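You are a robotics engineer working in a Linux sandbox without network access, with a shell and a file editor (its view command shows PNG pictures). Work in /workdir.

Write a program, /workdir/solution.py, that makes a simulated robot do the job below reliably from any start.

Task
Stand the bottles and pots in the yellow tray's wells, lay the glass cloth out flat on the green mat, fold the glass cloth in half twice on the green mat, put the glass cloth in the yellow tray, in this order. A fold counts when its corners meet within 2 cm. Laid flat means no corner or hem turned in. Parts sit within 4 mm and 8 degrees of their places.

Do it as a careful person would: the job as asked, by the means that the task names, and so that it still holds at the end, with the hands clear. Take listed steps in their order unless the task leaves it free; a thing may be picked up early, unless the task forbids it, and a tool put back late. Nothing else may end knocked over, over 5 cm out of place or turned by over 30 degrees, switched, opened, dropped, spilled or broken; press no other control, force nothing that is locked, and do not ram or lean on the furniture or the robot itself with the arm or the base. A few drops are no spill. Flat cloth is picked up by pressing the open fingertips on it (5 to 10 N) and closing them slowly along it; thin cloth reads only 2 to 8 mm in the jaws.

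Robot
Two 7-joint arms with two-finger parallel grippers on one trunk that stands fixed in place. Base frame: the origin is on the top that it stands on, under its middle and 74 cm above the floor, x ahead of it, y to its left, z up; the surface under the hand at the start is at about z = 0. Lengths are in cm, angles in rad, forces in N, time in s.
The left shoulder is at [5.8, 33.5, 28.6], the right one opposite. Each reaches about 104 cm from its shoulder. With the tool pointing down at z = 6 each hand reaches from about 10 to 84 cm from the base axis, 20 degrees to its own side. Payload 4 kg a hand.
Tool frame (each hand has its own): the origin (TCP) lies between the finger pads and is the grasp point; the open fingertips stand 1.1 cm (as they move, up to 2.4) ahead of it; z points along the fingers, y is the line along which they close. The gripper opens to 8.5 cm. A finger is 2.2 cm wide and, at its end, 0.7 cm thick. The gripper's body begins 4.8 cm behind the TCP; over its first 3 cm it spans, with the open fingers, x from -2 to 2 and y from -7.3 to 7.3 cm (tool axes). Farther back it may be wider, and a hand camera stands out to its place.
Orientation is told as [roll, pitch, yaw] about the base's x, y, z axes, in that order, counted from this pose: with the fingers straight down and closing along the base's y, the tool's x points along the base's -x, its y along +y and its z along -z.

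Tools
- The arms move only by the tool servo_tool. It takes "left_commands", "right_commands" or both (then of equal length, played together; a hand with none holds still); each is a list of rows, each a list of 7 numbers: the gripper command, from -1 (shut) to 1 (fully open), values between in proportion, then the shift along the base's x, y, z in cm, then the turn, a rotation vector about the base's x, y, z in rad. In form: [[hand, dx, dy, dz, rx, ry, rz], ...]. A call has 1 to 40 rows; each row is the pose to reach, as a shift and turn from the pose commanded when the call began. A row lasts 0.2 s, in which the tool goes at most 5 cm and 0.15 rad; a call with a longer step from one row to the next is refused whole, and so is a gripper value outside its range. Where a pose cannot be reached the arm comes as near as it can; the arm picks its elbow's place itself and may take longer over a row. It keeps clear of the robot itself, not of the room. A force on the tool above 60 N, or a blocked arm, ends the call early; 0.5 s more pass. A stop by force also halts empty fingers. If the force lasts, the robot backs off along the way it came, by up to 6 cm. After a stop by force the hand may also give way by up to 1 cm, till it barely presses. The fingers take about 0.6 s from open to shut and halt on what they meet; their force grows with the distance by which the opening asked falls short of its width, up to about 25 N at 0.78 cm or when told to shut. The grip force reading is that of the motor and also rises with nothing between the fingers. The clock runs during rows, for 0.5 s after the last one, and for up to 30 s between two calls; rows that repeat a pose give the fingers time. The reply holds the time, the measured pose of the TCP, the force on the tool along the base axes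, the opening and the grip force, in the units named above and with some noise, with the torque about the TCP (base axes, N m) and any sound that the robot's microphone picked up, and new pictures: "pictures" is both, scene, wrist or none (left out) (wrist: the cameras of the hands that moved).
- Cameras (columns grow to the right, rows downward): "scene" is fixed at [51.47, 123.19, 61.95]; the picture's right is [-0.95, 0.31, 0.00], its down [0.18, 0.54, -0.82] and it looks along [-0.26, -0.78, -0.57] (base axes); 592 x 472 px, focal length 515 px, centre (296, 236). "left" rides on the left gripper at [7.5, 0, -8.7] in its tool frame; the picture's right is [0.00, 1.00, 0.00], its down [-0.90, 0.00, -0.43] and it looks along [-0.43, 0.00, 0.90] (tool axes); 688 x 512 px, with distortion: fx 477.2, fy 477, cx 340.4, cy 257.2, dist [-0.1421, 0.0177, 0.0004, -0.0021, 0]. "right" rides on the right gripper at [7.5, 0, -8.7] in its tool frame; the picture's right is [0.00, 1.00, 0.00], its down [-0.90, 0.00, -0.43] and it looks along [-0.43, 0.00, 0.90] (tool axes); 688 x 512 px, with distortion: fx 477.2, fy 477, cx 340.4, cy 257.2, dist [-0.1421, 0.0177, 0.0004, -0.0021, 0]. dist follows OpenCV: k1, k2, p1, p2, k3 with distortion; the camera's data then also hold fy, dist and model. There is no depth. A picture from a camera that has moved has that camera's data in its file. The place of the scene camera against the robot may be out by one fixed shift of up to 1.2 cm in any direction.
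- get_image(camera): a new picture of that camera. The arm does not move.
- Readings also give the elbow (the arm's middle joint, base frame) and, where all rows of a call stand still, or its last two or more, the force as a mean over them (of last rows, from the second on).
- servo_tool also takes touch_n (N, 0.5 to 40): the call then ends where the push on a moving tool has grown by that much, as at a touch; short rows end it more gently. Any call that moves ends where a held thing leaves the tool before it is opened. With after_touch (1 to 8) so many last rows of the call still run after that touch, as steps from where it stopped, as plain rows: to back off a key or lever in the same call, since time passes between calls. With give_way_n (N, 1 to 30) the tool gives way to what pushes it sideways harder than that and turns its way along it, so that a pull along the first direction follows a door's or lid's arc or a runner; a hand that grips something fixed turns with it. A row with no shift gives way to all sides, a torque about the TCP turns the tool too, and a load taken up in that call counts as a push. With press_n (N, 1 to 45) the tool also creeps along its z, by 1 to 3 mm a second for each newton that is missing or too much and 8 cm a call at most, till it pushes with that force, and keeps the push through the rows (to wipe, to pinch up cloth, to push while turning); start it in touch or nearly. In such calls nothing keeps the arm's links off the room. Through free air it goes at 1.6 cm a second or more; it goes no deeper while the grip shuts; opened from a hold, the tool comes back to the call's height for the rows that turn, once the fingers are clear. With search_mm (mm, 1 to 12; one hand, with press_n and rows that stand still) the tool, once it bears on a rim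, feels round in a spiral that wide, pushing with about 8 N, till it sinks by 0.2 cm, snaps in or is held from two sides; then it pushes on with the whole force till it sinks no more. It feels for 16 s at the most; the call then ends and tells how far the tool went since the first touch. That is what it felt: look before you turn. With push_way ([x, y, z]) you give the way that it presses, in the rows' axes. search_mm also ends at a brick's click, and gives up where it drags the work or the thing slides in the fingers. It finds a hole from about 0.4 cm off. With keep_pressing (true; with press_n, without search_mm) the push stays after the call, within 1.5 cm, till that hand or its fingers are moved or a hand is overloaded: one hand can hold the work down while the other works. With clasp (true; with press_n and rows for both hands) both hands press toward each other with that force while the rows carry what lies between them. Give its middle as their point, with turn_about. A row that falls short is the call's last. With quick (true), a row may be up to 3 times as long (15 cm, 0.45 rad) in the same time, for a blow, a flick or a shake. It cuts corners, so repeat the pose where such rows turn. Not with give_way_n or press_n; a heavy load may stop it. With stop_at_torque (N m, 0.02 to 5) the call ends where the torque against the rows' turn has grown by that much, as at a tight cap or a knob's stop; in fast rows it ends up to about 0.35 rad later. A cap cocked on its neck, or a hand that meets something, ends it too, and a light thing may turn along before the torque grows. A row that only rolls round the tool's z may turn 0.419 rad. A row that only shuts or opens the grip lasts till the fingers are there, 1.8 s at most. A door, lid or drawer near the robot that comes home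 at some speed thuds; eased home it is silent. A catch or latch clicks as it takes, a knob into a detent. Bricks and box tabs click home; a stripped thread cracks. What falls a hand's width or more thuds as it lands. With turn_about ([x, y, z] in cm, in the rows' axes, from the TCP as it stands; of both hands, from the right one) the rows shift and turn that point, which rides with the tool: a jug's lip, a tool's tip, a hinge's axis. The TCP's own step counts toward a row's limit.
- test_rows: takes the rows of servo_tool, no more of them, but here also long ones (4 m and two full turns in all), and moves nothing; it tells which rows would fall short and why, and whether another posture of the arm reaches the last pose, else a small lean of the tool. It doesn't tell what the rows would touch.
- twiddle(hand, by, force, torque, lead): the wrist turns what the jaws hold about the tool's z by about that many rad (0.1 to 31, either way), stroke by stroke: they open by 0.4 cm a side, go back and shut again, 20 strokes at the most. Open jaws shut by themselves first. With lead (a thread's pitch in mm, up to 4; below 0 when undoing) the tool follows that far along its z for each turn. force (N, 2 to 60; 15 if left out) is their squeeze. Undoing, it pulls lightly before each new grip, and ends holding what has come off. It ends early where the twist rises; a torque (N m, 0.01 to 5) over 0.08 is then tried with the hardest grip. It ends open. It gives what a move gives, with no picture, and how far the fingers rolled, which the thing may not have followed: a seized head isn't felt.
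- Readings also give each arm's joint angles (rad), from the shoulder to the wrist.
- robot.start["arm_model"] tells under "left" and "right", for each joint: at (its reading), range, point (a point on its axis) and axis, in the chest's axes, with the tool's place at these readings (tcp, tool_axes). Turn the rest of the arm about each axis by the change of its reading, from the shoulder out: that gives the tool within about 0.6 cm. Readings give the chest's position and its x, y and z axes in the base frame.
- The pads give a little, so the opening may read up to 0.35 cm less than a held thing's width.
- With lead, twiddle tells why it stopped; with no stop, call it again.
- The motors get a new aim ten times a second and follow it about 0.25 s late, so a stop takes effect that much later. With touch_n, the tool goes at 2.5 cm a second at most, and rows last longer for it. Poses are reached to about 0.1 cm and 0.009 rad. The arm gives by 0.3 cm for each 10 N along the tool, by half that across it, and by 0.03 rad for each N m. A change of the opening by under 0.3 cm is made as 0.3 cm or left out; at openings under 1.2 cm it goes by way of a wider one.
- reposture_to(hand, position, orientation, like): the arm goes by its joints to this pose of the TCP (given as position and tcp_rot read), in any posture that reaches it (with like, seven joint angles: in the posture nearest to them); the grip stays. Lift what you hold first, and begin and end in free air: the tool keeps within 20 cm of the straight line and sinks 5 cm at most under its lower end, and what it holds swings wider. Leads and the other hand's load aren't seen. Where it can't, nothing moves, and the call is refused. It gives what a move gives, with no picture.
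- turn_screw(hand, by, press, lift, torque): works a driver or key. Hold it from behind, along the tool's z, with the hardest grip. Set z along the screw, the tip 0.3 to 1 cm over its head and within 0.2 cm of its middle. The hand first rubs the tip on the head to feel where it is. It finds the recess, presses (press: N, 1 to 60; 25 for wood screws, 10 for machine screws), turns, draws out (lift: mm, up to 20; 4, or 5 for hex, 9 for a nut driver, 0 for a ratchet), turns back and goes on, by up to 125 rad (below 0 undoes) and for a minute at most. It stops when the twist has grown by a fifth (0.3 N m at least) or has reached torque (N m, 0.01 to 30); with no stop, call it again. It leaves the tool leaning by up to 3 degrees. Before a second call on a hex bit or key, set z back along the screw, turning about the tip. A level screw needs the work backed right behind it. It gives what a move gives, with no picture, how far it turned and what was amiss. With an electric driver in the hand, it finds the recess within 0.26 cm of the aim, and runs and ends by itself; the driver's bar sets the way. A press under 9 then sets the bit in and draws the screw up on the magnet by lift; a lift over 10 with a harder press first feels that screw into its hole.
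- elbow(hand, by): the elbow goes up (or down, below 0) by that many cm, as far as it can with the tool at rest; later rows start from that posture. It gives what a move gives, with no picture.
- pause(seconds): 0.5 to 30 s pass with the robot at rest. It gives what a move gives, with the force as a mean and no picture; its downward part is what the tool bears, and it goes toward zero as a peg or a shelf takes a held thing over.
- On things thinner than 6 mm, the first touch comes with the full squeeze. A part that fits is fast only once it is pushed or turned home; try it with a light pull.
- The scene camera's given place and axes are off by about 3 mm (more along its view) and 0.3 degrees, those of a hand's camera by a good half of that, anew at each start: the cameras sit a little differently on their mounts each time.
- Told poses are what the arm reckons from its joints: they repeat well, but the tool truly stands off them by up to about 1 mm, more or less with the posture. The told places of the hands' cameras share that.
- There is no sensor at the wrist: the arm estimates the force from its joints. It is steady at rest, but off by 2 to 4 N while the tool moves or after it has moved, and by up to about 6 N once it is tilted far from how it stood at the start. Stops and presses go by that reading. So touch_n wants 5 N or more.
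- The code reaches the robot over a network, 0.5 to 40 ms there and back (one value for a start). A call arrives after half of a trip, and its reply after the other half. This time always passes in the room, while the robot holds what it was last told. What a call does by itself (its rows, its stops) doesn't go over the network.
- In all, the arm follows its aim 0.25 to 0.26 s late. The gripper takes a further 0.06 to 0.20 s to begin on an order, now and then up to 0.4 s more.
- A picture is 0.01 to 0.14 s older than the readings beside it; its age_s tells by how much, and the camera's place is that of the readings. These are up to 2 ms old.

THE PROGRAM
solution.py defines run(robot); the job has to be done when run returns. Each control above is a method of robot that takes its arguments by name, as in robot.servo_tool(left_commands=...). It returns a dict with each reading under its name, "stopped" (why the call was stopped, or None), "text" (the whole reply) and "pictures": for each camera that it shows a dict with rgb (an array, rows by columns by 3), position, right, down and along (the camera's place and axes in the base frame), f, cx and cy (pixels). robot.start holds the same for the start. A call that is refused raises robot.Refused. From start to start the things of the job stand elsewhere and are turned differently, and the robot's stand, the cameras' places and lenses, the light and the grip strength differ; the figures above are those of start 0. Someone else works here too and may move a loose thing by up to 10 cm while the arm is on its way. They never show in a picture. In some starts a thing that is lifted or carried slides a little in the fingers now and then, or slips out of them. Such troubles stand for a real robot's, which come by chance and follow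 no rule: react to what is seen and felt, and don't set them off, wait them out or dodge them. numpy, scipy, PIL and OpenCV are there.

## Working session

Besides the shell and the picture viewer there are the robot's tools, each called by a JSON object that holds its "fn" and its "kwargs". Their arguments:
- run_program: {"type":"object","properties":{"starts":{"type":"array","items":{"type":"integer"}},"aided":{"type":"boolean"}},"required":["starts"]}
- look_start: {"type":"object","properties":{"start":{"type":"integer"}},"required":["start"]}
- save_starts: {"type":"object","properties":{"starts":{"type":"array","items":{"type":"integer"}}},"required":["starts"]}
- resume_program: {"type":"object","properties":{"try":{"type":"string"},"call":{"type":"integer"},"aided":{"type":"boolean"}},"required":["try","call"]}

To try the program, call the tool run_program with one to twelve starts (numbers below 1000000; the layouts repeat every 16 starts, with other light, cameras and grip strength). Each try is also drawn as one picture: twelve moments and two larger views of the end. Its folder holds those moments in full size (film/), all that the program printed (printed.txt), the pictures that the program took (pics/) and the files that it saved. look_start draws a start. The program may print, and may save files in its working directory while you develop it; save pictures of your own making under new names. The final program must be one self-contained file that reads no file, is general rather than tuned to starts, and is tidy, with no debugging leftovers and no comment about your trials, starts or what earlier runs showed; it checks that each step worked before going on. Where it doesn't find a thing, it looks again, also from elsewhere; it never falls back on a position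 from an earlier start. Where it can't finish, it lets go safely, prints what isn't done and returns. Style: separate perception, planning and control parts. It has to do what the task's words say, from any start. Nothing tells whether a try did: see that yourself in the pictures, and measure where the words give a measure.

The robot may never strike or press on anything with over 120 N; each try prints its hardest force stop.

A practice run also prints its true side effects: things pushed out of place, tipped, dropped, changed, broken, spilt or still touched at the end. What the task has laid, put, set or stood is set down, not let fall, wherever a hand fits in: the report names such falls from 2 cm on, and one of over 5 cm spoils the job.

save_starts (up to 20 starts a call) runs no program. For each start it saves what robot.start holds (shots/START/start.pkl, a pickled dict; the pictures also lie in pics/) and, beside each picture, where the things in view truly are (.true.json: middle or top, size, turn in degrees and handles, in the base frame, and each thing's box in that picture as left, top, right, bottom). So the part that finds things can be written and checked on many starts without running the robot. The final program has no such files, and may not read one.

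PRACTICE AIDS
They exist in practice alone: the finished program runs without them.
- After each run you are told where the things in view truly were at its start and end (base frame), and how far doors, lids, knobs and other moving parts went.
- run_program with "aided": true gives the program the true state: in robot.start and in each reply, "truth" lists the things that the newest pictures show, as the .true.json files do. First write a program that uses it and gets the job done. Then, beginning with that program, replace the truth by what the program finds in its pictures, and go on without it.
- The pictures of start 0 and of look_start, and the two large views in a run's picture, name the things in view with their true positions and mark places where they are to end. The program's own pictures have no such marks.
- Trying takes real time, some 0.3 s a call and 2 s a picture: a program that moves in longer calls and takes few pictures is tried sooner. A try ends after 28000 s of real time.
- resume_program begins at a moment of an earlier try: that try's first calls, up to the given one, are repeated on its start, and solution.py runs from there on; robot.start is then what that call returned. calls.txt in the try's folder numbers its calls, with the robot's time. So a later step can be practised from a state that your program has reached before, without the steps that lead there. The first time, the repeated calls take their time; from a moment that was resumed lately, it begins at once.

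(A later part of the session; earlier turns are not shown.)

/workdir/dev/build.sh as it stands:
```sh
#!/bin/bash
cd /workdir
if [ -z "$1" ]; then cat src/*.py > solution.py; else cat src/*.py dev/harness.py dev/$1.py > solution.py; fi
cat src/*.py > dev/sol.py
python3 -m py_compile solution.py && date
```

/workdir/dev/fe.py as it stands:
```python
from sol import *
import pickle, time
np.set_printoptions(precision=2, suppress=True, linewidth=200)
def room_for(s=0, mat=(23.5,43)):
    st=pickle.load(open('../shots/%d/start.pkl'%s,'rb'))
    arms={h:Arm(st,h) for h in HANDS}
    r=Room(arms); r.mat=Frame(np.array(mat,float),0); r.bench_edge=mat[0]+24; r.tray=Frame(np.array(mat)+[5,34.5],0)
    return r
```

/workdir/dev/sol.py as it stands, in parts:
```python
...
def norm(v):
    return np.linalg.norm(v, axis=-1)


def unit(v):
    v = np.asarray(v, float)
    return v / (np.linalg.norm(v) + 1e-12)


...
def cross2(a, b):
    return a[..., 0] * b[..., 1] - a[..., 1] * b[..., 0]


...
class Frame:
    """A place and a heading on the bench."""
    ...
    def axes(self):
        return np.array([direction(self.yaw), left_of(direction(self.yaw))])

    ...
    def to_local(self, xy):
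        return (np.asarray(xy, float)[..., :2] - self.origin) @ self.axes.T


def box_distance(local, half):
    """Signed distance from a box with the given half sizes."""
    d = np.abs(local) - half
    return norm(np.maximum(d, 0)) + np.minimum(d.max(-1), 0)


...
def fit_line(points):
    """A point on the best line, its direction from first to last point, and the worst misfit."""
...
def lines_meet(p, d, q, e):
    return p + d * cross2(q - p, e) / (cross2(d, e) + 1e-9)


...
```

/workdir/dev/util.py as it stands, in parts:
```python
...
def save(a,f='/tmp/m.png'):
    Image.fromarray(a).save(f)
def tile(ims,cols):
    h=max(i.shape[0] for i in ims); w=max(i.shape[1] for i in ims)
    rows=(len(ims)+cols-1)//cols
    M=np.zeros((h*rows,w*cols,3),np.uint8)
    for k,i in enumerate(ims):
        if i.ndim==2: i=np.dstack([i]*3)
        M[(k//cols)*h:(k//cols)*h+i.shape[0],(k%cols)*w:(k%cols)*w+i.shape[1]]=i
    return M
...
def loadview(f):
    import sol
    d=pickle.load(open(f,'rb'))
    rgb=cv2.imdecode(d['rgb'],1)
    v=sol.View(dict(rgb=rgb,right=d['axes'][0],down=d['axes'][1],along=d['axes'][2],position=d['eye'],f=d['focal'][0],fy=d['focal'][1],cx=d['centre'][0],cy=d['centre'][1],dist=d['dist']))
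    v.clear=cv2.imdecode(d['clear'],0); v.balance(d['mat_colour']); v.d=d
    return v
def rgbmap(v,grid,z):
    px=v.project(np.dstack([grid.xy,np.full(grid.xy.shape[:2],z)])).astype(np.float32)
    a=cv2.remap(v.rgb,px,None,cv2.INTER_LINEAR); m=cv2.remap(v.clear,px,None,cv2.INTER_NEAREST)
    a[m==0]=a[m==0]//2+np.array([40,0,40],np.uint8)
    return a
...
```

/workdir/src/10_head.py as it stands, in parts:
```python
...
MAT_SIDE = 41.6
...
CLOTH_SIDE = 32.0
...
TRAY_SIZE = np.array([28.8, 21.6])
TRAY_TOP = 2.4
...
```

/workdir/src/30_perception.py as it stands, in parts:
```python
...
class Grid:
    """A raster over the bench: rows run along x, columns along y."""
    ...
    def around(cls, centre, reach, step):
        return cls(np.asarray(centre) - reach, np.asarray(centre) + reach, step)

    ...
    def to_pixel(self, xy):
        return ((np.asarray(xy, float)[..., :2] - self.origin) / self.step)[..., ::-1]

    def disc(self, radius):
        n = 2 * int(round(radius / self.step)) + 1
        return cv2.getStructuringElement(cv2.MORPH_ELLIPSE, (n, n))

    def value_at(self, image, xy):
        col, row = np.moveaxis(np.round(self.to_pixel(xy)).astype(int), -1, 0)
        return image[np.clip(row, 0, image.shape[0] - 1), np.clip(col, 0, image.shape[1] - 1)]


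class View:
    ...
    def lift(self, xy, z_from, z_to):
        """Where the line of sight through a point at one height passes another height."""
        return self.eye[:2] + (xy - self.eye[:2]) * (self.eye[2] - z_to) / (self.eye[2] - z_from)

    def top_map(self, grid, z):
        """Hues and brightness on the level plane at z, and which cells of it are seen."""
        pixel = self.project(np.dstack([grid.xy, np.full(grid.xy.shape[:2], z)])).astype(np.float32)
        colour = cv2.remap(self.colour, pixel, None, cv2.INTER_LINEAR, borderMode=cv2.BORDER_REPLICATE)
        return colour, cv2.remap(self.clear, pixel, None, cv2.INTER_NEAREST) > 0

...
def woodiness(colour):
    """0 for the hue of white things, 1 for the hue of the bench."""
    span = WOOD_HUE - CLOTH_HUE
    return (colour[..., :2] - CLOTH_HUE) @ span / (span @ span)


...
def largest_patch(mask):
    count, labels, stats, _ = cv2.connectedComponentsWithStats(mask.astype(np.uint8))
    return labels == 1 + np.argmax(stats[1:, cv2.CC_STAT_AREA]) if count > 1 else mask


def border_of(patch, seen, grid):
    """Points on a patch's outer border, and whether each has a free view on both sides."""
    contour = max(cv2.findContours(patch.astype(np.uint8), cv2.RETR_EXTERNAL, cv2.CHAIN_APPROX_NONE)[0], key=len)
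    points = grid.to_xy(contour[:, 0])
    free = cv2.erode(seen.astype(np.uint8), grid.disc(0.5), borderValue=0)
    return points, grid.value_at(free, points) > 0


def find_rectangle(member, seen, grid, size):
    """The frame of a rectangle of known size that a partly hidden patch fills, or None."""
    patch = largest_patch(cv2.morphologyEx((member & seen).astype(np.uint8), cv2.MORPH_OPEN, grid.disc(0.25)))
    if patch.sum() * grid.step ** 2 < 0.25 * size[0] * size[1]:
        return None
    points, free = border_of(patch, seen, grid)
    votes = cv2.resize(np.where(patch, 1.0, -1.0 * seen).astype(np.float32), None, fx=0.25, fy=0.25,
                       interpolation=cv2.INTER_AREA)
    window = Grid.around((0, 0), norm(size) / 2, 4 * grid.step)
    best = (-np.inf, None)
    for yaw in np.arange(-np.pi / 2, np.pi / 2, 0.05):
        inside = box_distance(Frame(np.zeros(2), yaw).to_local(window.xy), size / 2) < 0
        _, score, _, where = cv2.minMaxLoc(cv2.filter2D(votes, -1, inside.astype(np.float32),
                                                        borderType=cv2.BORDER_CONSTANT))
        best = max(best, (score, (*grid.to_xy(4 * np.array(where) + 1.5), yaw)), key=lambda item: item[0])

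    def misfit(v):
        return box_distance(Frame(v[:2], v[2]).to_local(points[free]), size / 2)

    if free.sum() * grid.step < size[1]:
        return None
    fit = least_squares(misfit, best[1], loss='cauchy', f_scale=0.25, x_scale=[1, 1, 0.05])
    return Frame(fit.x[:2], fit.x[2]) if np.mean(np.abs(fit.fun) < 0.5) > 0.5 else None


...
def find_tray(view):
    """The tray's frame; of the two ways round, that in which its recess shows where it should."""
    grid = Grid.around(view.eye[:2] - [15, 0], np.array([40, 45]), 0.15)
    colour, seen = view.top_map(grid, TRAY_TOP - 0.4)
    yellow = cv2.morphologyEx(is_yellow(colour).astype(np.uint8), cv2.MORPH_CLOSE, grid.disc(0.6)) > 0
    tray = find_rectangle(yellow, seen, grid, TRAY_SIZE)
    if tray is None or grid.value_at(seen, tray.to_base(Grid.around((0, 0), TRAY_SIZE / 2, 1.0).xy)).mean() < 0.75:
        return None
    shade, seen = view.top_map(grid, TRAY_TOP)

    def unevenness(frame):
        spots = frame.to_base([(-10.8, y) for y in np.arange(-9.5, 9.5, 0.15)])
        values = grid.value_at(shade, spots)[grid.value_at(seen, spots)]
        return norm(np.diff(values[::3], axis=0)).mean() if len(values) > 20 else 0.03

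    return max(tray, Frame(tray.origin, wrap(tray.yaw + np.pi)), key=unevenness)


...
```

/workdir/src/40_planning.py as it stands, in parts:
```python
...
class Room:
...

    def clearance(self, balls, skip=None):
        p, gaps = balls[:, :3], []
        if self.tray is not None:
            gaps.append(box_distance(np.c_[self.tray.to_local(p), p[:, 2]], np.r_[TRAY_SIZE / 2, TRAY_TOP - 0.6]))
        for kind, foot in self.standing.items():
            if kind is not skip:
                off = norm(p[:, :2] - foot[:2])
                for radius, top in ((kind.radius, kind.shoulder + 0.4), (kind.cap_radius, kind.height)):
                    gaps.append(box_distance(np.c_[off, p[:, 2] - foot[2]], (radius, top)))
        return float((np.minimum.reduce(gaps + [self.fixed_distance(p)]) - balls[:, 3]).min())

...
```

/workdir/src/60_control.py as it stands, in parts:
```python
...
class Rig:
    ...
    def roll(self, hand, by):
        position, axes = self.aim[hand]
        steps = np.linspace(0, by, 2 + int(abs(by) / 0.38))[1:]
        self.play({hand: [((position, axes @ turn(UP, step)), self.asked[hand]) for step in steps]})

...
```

```bash
cd /workdir/dev; cat cloth0.py; cat e3.py
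```

```text
CLOTH_SIDE = 30.0
FINGER_OUTLINE = np.array([(-.445, .115), (-.335, .115), (-.31, .27), (-.41, .6), (-.8, .6), (-.8, .42), (-.635, .34), (-.55, .225)])

def hide_fingers(view):
    for side in (1, -1):
        px = FINGER_OUTLINE * [side, 1] * view.K[0, 0] + view.K[:2, 2]
        cv2.fillPoly(view.blind, [np.round(px).astype(np.int32)], 1)

def hide_balls(view, centres, radii):
    ring = np.linspace(0, 2 * np.pi, 16, endpoint=False)[:, None]
    for c, r in zip(centres, radii):
        d = c - view.eye
        dist = np.linalg.norm(d)
        if d @ view.axes[2] < 0.3 * dist or dist < 1.2 * r:
            continue
        F = tool_frame(d, view.axes[0])
        rim = c + r / np.sqrt(1 - (r / dist) ** 2) * (np.cos(ring) * F[:, 0] + np.sin(ring) * F[:, 1])
        cv2.fillConvexPoly(view.blind, cv2.convexHull(np.round(np.clip(view.project(rim), -3000, 3000)).astype(np.int32)), 1)

def log_colour(rgb, blur=1.0):
    a = np.log(cv2.GaussianBlur(rgb.astype(np.float32), (0, 0), blur) + 4)
    return np.dstack([a[..., 0] - a[..., 1], a[..., 2] - a[..., 1], a[..., 1]])

def disc(radius_px):
    n = 2 * int(round(radius_px)) + 1
    return cv2.getStructuringElement(cv2.MORPH_ELLIPSE, (n, n))

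def mat_colour(colour, seen):
    green = seen & (colour[..., 0] < -0.14) & (colour[..., 1] < -0.03)
    return np.median(colour[green], axis=0) if green.sum() > 500 else None

def cloth_mask(view, grid, z=0.4):
    rgb, seen = view.top_map(grid, z)
    c = log_colour(rgb)
    u = c - mat_colour(c, seen)
    redder, bluer, brighter = u[..., 0], u[..., 1], u[..., 2]
    woody = ((redder - 0.30) * 0.14 - (bluer - 0.17) * 0.21) / 0.0637
    pale = (redder > 0.16) & (woody < 0.5 + np.clip(brighter - 0.35, -0.1, 0.3)) & (brighter > -0.7)
    stripe = (bluer > 0.25) & (redder <= 0.2) & (brighter > -0.7)
    pale = cv2.morphologyEx((pale & seen).astype(np.uint8), cv2.MORPH_OPEN, disc(0.15 / grid.step))
    near = cv2.morphologyEx(pale, cv2.MORPH_CLOSE, disc(0.8 / grid.step)) > 0
    mask = ((pale > 0) | (stripe & near)).astype(np.uint8)
    mask = cv2.morphologyEx(mask, cv2.MORPH_CLOSE, disc(0.3 / grid.step))
    n, label, stats, _ = cv2.connectedComponentsWithStats(mask)
    if n < 2:
        return None, rgb, seen
    k = 1 + np.argmax(stats[1:, 4])
    contour = max(cv2.findContours((label == k).astype(np.uint8), cv2.RETR_EXTERNAL, cv2.CHAIN_APPROX_NONE)[0], key=len)
    return contour[:, 0], rgb, seen

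def resample(points, step):
    closed = np.vstack([points, points[:1]])
    s = np.r_[0, np.cumsum(np.linalg.norm(np.diff(closed, axis=0), axis=1))]
    t = np.arange(0, s[-1], step)
    return np.c_[np.interp(t, s, closed[:, 0]), np.interp(t, s, closed[:, 1])]

def fit_line(points):
    centre = points.mean(0)
    d = np.linalg.svd(points - centre, full_matrices=False)[2][0]
    if d @ (points[-1] - points[0]) < 0:
        d = -d
    return centre, d, np.abs(cross2(points - centre, d)).max()

def cross2(a, b):
    return a[..., 0] * b[..., 1] - a[..., 1] * b[..., 0]

def meet(p, d, q, e):
    return p + d * cross2(q - p, e) / (cross2(d, e) + 1e-9)

class Outline:
    STEP = 0.2
    def __init__(self, contour, seen, grid):
        from scipy.ndimage import gaussian_filter1d
        pts = resample(gaussian_filter1d(grid.to_xy(contour), 1.5, axis=0, mode='wrap'), self.STEP)
        if cross2(pts, np.roll(pts, -1, 0)).sum() < 0:
            pts = pts[::-1]
        self.points = pts
        w = cross2(pts, np.roll(pts, -1, 0))
        self.area = w.sum() / 2
        self.centre = ((pts + np.roll(pts, -1, 0)) * w[:, None]).sum(0) / (6 * self.area)
        sure = cv2.erode(seen.astype(np.uint8), disc(0.5 / grid.step), borderValue=0) > 0
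        px = np.round(grid.to_px(pts)).astype(int)
        self.sure = sure[px[:, 1], px[:, 0]]
        self.tips = self.find_tips()
    def run(self, i, start, end):
        s = 1 if end > start else -1
        return (i + np.arange(round(start / self.STEP), round(end / self.STEP) + s, s)) % len(self.points)
    def find_tips(self):
        P = self.points
        k = round(2.5 / self.STEP)
        a, b = np.roll(P, -k, 0) - P, np.roll(P, k, 0) - P
        angle = np.arctan2(cross2(a, b), (a * b).sum(1)) % (2 * np.pi)
        tips = []
        for i in range(len(P)):
            if angle[i] > np.radians(140) or angle[i] > angle[self.run(i, -2, 2)].min():
                continue
            (p, d, e1), (q, e, e2) = fit_line(P[self.run(i, 0.6, 4.5)]), fit_line(P[self.run(i, -0.6, -4.5)])
            apex = meet(p, d, q, e)
            t = dict(index=i, point=P[i], apex=apex, arms=(d, e), inward=unit(d + e), angle=np.degrees(np.arctan2(cross2(d, e), d @ e)) % 360,
                     blunt=np.linalg.norm(P[self.run(i, -1, 1)] - apex, axis=1).min(), bent=max(e1, e2), sure=self.sure[self.run(i, -3, 3)].all())
            reach = []
            for s, (c, u) in ((1, (p, d)), (-1, (q, e))):
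                idx = self.run(i, s * 1.0, s * 32)
                off = np.abs(cross2(P[idx] - c, u)) > 0.35 + 0.04 * np.abs((P[idx] - apex) @ u)
                reach.append(1.0 + self.STEP * (np.argmax(off) if off.any() else len(idx)))
            t['reach'] = reach
            t['square'] = t['sure'] and abs(t['angle'] - 90) < 11 and t['blunt'] < 0.55 and t['bent'] < 0.2
            tips.append(t)
        return tips

def draw_outline(rgb, grid, o, truth=None):
    im = np.ascontiguousarray(rgb.copy())
    P = lambda xy: tuple(int(round(v)) for v in grid.to_px(xy))
    if o is not None:
        for p, s in zip(o.points[::2], o.sure[::2]):
            cv2.circle(im, P(p), 0, (255, 0, 255) if s else (0, 0, 0), -1)
        for t in o.tips:
            cv2.circle(im, P(t['apex']), 6, (255, 0, 0) if t['square'] else (0, 0, 255), 1)
            cv2.putText(im, '%d %.1f %.2f' % (t['angle'], t['blunt'], t['bent']), P(t['apex'] + t['inward'] * 3 + [0, -5]), 0, 0.42, (200, 0, 0), 1)
        cv2.putText(im, 'A %.0f' % o.area, (3, 14), 0, 0.5, (255, 255, 0), 1)
    if truth is not None:
        for c in truth:
            cv2.drawMarker(im, P(c), (0, 120, 255), cv2.MARKER_CROSS, 10, 2)
    return im

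def still(g, h, openings, **kw):
    rows = [[float(np.clip(w / 4.25 - 1, -1, 1)), 0, 0, 0, 0, 0, 0] for w in openings]
    g.last = g.robot.servo_tool(**{h + '_commands': rows}, **kw)
    g.grip[h] = rows[-1][0]
    if 'press_n' in kw: g.sync(h)
    g.say('still', g.pos(h), g.opening(h), g.force(h), g.last['stopped'])

def run(robot):
    g = Rig(robot)
    g.look('left'); C = own(g)
    k = C[1]
    d = unit([-0.82, 0.57])
    d = unit(unit(C[0] - k)[:2] + unit([0.28, 0.96]))
    R = closing(g, 'right', k, d)
    g.jump('right', [k[0], k[1], 12], R)
    side = np.array([d[1], -d[0], 0])
    if side[1] < 0: side = -side
    t = np.array([k[0], k[1], 1.0])
    g.jump('left', *camera_pose(t + side * 17 + [0, 0, 21], t + side * 3, -side))
    w = 4.0
    spot = np.r_[k[:2] + 1.2 * d, 0.1]
    g.move('right', (spot + UP * (tip(w) + 0.4), R, w), speed=15)
    def snap():
        g.look('right'); own(g)
    still(g, 'right', [w] * 4, press_n=6); snap()
    still(g, 'right', [3.5, 3, 2.5, 2], press_n=6); snap()
    still(g, 'right', [1.5, 1, 0.5, 0], press_n=6); snap()
    p = g.pos('right')
    g.move('right', (p + [0, 0, 3],), speed=8); snap(); g.look('left')
    g.move('right', (p + [0, 0, 0.2],), speed=8); snap()
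    still(g, 'right', [0, 0, 0, 1, 2, 3, 4], press_n=3); snap()
    g.move('right', (p + [0, 0, 4],), speed=8); snap(); g.look('left')
```

```bash
cd /workdir && cat > src/35_cloth_perception.py <<'E'
Tip = namedtuple('Tip', 'xy inward angle square hems')


class Cloth:
    """The cloth's outline from above, anticlockwise, with its tips. A square tip is a true corner;
    its hems are the two straight edges that leave it, as (direction, length)."""

    STEP = 0.2

    def __init__(self, border, free):
        lengths = np.r_[0, np.cumsum(norm(np.diff(border, axis=0, append=border[:1])))]
        where = np.searchsorted(lengths, np.arange(0, lengths[-1], self.STEP / 4), 'right') - 1
        points, self.sure = gaussian_filter1d(border[where], 3, axis=0, mode='wrap')[::4], free[where[::4]]
        if cross2(points, np.roll(points, -1, 0)).sum() < 0:
            points, self.sure = points[::-1], self.sure[::-1]
        wedges = cross2(points, np.roll(points, -1, 0))
        self.points, self.area = points, wedges.sum() / 2
        self.centre = wedges @ (points + np.roll(points, -1, 0)) / (6 * self.area)
        ahead, behind = (np.roll(points, round(k / self.STEP), 0) - points for k in (-2.5, 2.5))
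        angles = np.arctan2(cross2(ahead, behind), (ahead * behind).sum(1)) % (2 * np.pi)
        self.tips = [self.tip_at(i) for i in np.flatnonzero(angles < 2.45)
                     if angles[i] <= angles[self.stretch(i, -2, 2)].min() and self.sure[self.stretch(i, -2.5, 2.5)].all()]
        self.corners = [tip for tip in self.tips if tip.square]

    def stretch(self, i, start, end):
        step = 1 if end > start else -1
        return (i + np.arange(round(start / self.STEP), round(end / self.STEP) + step, step)) % len(self.points)

    def tip_at(self, i):
        (p, d, bent_ahead), (q, e, bent_behind) = (fit_line(self.points[self.stretch(i, 0.6 * s, 4.5 * s)]) for s in (1, -1))
        apex, angle = lines_meet(p, d, q, e), np.arctan2(cross2(d, e), d @ e) % (2 * np.pi)
        blunt = norm(self.points[self.stretch(i, -1, 1)] - apex).min()
        square = abs(angle - np.pi / 2) < 0.22 and blunt < 0.55 and max(bent_ahead, bent_behind) < 0.22
        hems = []
        for s, along in ((1, d), (-1, e)):
            edge = self.points[self.stretch(i, s, s * CLOTH_SIDE)] - apex
            astray = np.r_[np.abs(cross2(edge, along)) > 0.4 + 0.08 * np.abs(edge @ along), True]
            hems.append((along, 1 + self.STEP * np.argmax(astray)))
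        return Tip(apex if square else self.points[i], unit(d + e), angle, square, hems)

    def distance(self, xy):
        """Below zero inside the outline."""
        return -cv2.pointPolygonTest(self.points.astype(np.float32), (float(xy[0]), float(xy[1])), True)


def cloth_cells(colour, grid):
    redder, bluer, brighter = np.moveaxis(colour, -1, 0)
    pale = (redder > 0.16) & (redder < 0.5) & (woodiness(colour) < 0.45) & (brighter > -0.7)
    pale = cv2.morphologyEx(pale.astype(np.uint8), cv2.MORPH_OPEN, grid.disc(0.15))
    stripe = (bluer > 0.25) & (redder <= 0.2) & (cv2.morphologyEx(pale, cv2.MORPH_CLOSE, grid.disc(0.8)) > 0)
    return cv2.morphologyEx(pale | stripe, cv2.MORPH_CLOSE, grid.disc(0.3)) > 0


def find_cloth(view, cloth_ground, z=0.4, reach=45.0):
    """The cloth as the picture shows it on the part of the bench where it can lie, or None."""
    grid = Grid.around(view.lift(view.eye[:2] + view.axes[2, :2], view.eye[2] + view.axes[2, 2], z), reach, 0.1)
    colour, seen = view.top_map(grid, z)
    seen &= cloth_ground(grid.xy)
    patch = largest_patch(cloth_cells(colour, grid) & seen)
    if patch.sum() * grid.step ** 2 < min(60, 0.1 * reach ** 2):
        return None
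    return Cloth(*border_of(patch, seen, grid))


E
python3 - <<'E'
p='src/40_planning.py'; s=open(p).read()
s=s.replace("""    def clearance(self, balls""","""    def cloth_ground(self, xy):
        return (xy[..., 0] < self.bench_edge - 0.3) & (self.mat.to_local(xy)[..., 0] > -MAT_SIDE / 2) & (norm(xy) > 7)

    def clearance(self, balls""",1)
open(p,'w').write(s)
p='src/30_perception.py'; s=open(p).read()
s=s.replace('''def find_rectangle(member, seen, grid, size):
    """The frame of a rectangle of known size that a partly hidden patch fills, or None."""''','''def find_rectangle(member, seen, grid, size, levels=(lambda xy: xy,)):
    """The frame of a rectangle of known size that a partly hidden patch fills, or None. For a thing
    with height, the levels take the patch's border to its foot and to its top."""''')
s=s.replace("""        return box_distance(Frame(v[:2], v[2]).to_local(points[free]), size / 2)""","""        return np.min([box_distance(Frame(v[:2], v[2]).to_local(level(points[free])), size / 2) for level in levels], 0)""")
s=s.replace("""    colour, seen = view.top_map(grid, TRAY_TOP - 0.4)
""","""    colour, seen = view.top_map(grid, TRAY_TOP)
""").replace("""    tray = find_rectangle(yellow, seen, grid, TRAY_SIZE)
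""","""    tray = find_rectangle(yellow, seen, grid, TRAY_SIZE, (lambda xy: xy, lambda xy: view.lift(xy, TRAY_TOP, 0.1)))
""").replace("""    shade, seen = view.top_map(grid, TRAY_TOP)

""","""
""").replace("grid.value_at(shade, spots)","grid.value_at(colour, spots)")
open(p,'w').write(s)
E
dev/build.sh t_bottles; cd dev; cat >> util.py <<'E'
def room_of(v):
    import fe, sol
    r=fe.room_for(0,v.d['mat'][0]); r.bench_edge=v.d['edge']; return r
def draw_cloth(v,c,low=(5,-20),high=(52,68),step=0.2,z=0.4,text='',truth=True):
    import sol
    g=sol.Grid(low,high,step); im=np.ascontiguousarray(rgbmap(v,g,z))
    P=lambda xy:tuple(int(round(a)) for a in g.to_pixel(xy))
    if c is not None:
        for p,s in zip(c.points[::2],c.sure[::2]): cv2.circle(im,P(p),0,(255,0,255) if s else (0,0,0),-1)
        for t in c.tips: cv2.circle(im,P(t.xy),5,(255,0,0) if t.square else (0,0,255),2 if t.square else 1)
        text+=' A%.0f'%c.area
    t=v.d['truth'].get('glass cloth') if truth else None
    if t:
        for i,q in enumerate(t['own_corners']):
            xy=v.lift(np.array(q[:2]),q[2],z); cv2.drawMarker(im,P(xy),(0,110,255),cv2.MARKER_CROSS,8,1); cv2.putText(im,'%d'%i,(P(xy)[0]+4,P(xy)[1]-3),0,0.4,(0,60,255),1)
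        text+=' %s'%t.get('lies_open')
    cv2.putText(im,text,(3,13),0,0.45,(255,255,0),1)
    return im
E
python3 ev_stand.py '007_start[04]' | grep -v "tray None" | sed 's/np.float64//; s/array//; s/\[.*\] tray//' | tr '\n' ' '; python3 - <<'E'
from util import *
from fe import *
ims=[]
for s,ks in ((0,(5,9)),(4,(5,25)),(10,(5,22)),(15,(5,15))):
    for k in ks:
        v=loadview('../runs/007_start%d/v%03d.pkl'%(s,k)); r=room_of(v); t0=time.time(); c=find_cloth(v,r.cloth_ground); 
        ims.append(draw_cloth(v,c,(12,-22),(52,28),0.13,text='%d/%d %.1fs'%(s,k,time.time()-t0)))
save(tile(ims,4))
E
```

```text
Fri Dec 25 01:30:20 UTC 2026
007_start0 v002  (([ 0.25, -0.01]), (-0.0)) 007_start0 v008  (([0.06, 0.01]), (-0.002)) 007_start0 v011  (([ 0.14, -0.08]), (-0.001)) 007_start0 v015  (([0.06, 0.06]), (0.001)) 007_start0 v016  (([ 0.13, -0.02]), (0.001)) 007_start0 v025  (([ 0.03, -0.02]), (0.005)) 007_start4 v002  (([0.3 , 0.07]), (-0.003)) 007_start4 v010  (([ 0.15, -0.05]), (0.002)) 007_start4 v011  (([ 0.22, -0.05]), (0.002)) 007_start4 v013  (([ 0.08, -0.  ]), (0.001)) 007_start4 v026  (([0.43, 0.09]), (-0.003)) 007_start4 v027  (([0.22, 0.03]), (-0.003)) 007_start4 v028  (([0.16, 0.03]), (-0.001)) 007_start4 v029  (([0.17, 0.13]), (-0.002)) 
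```

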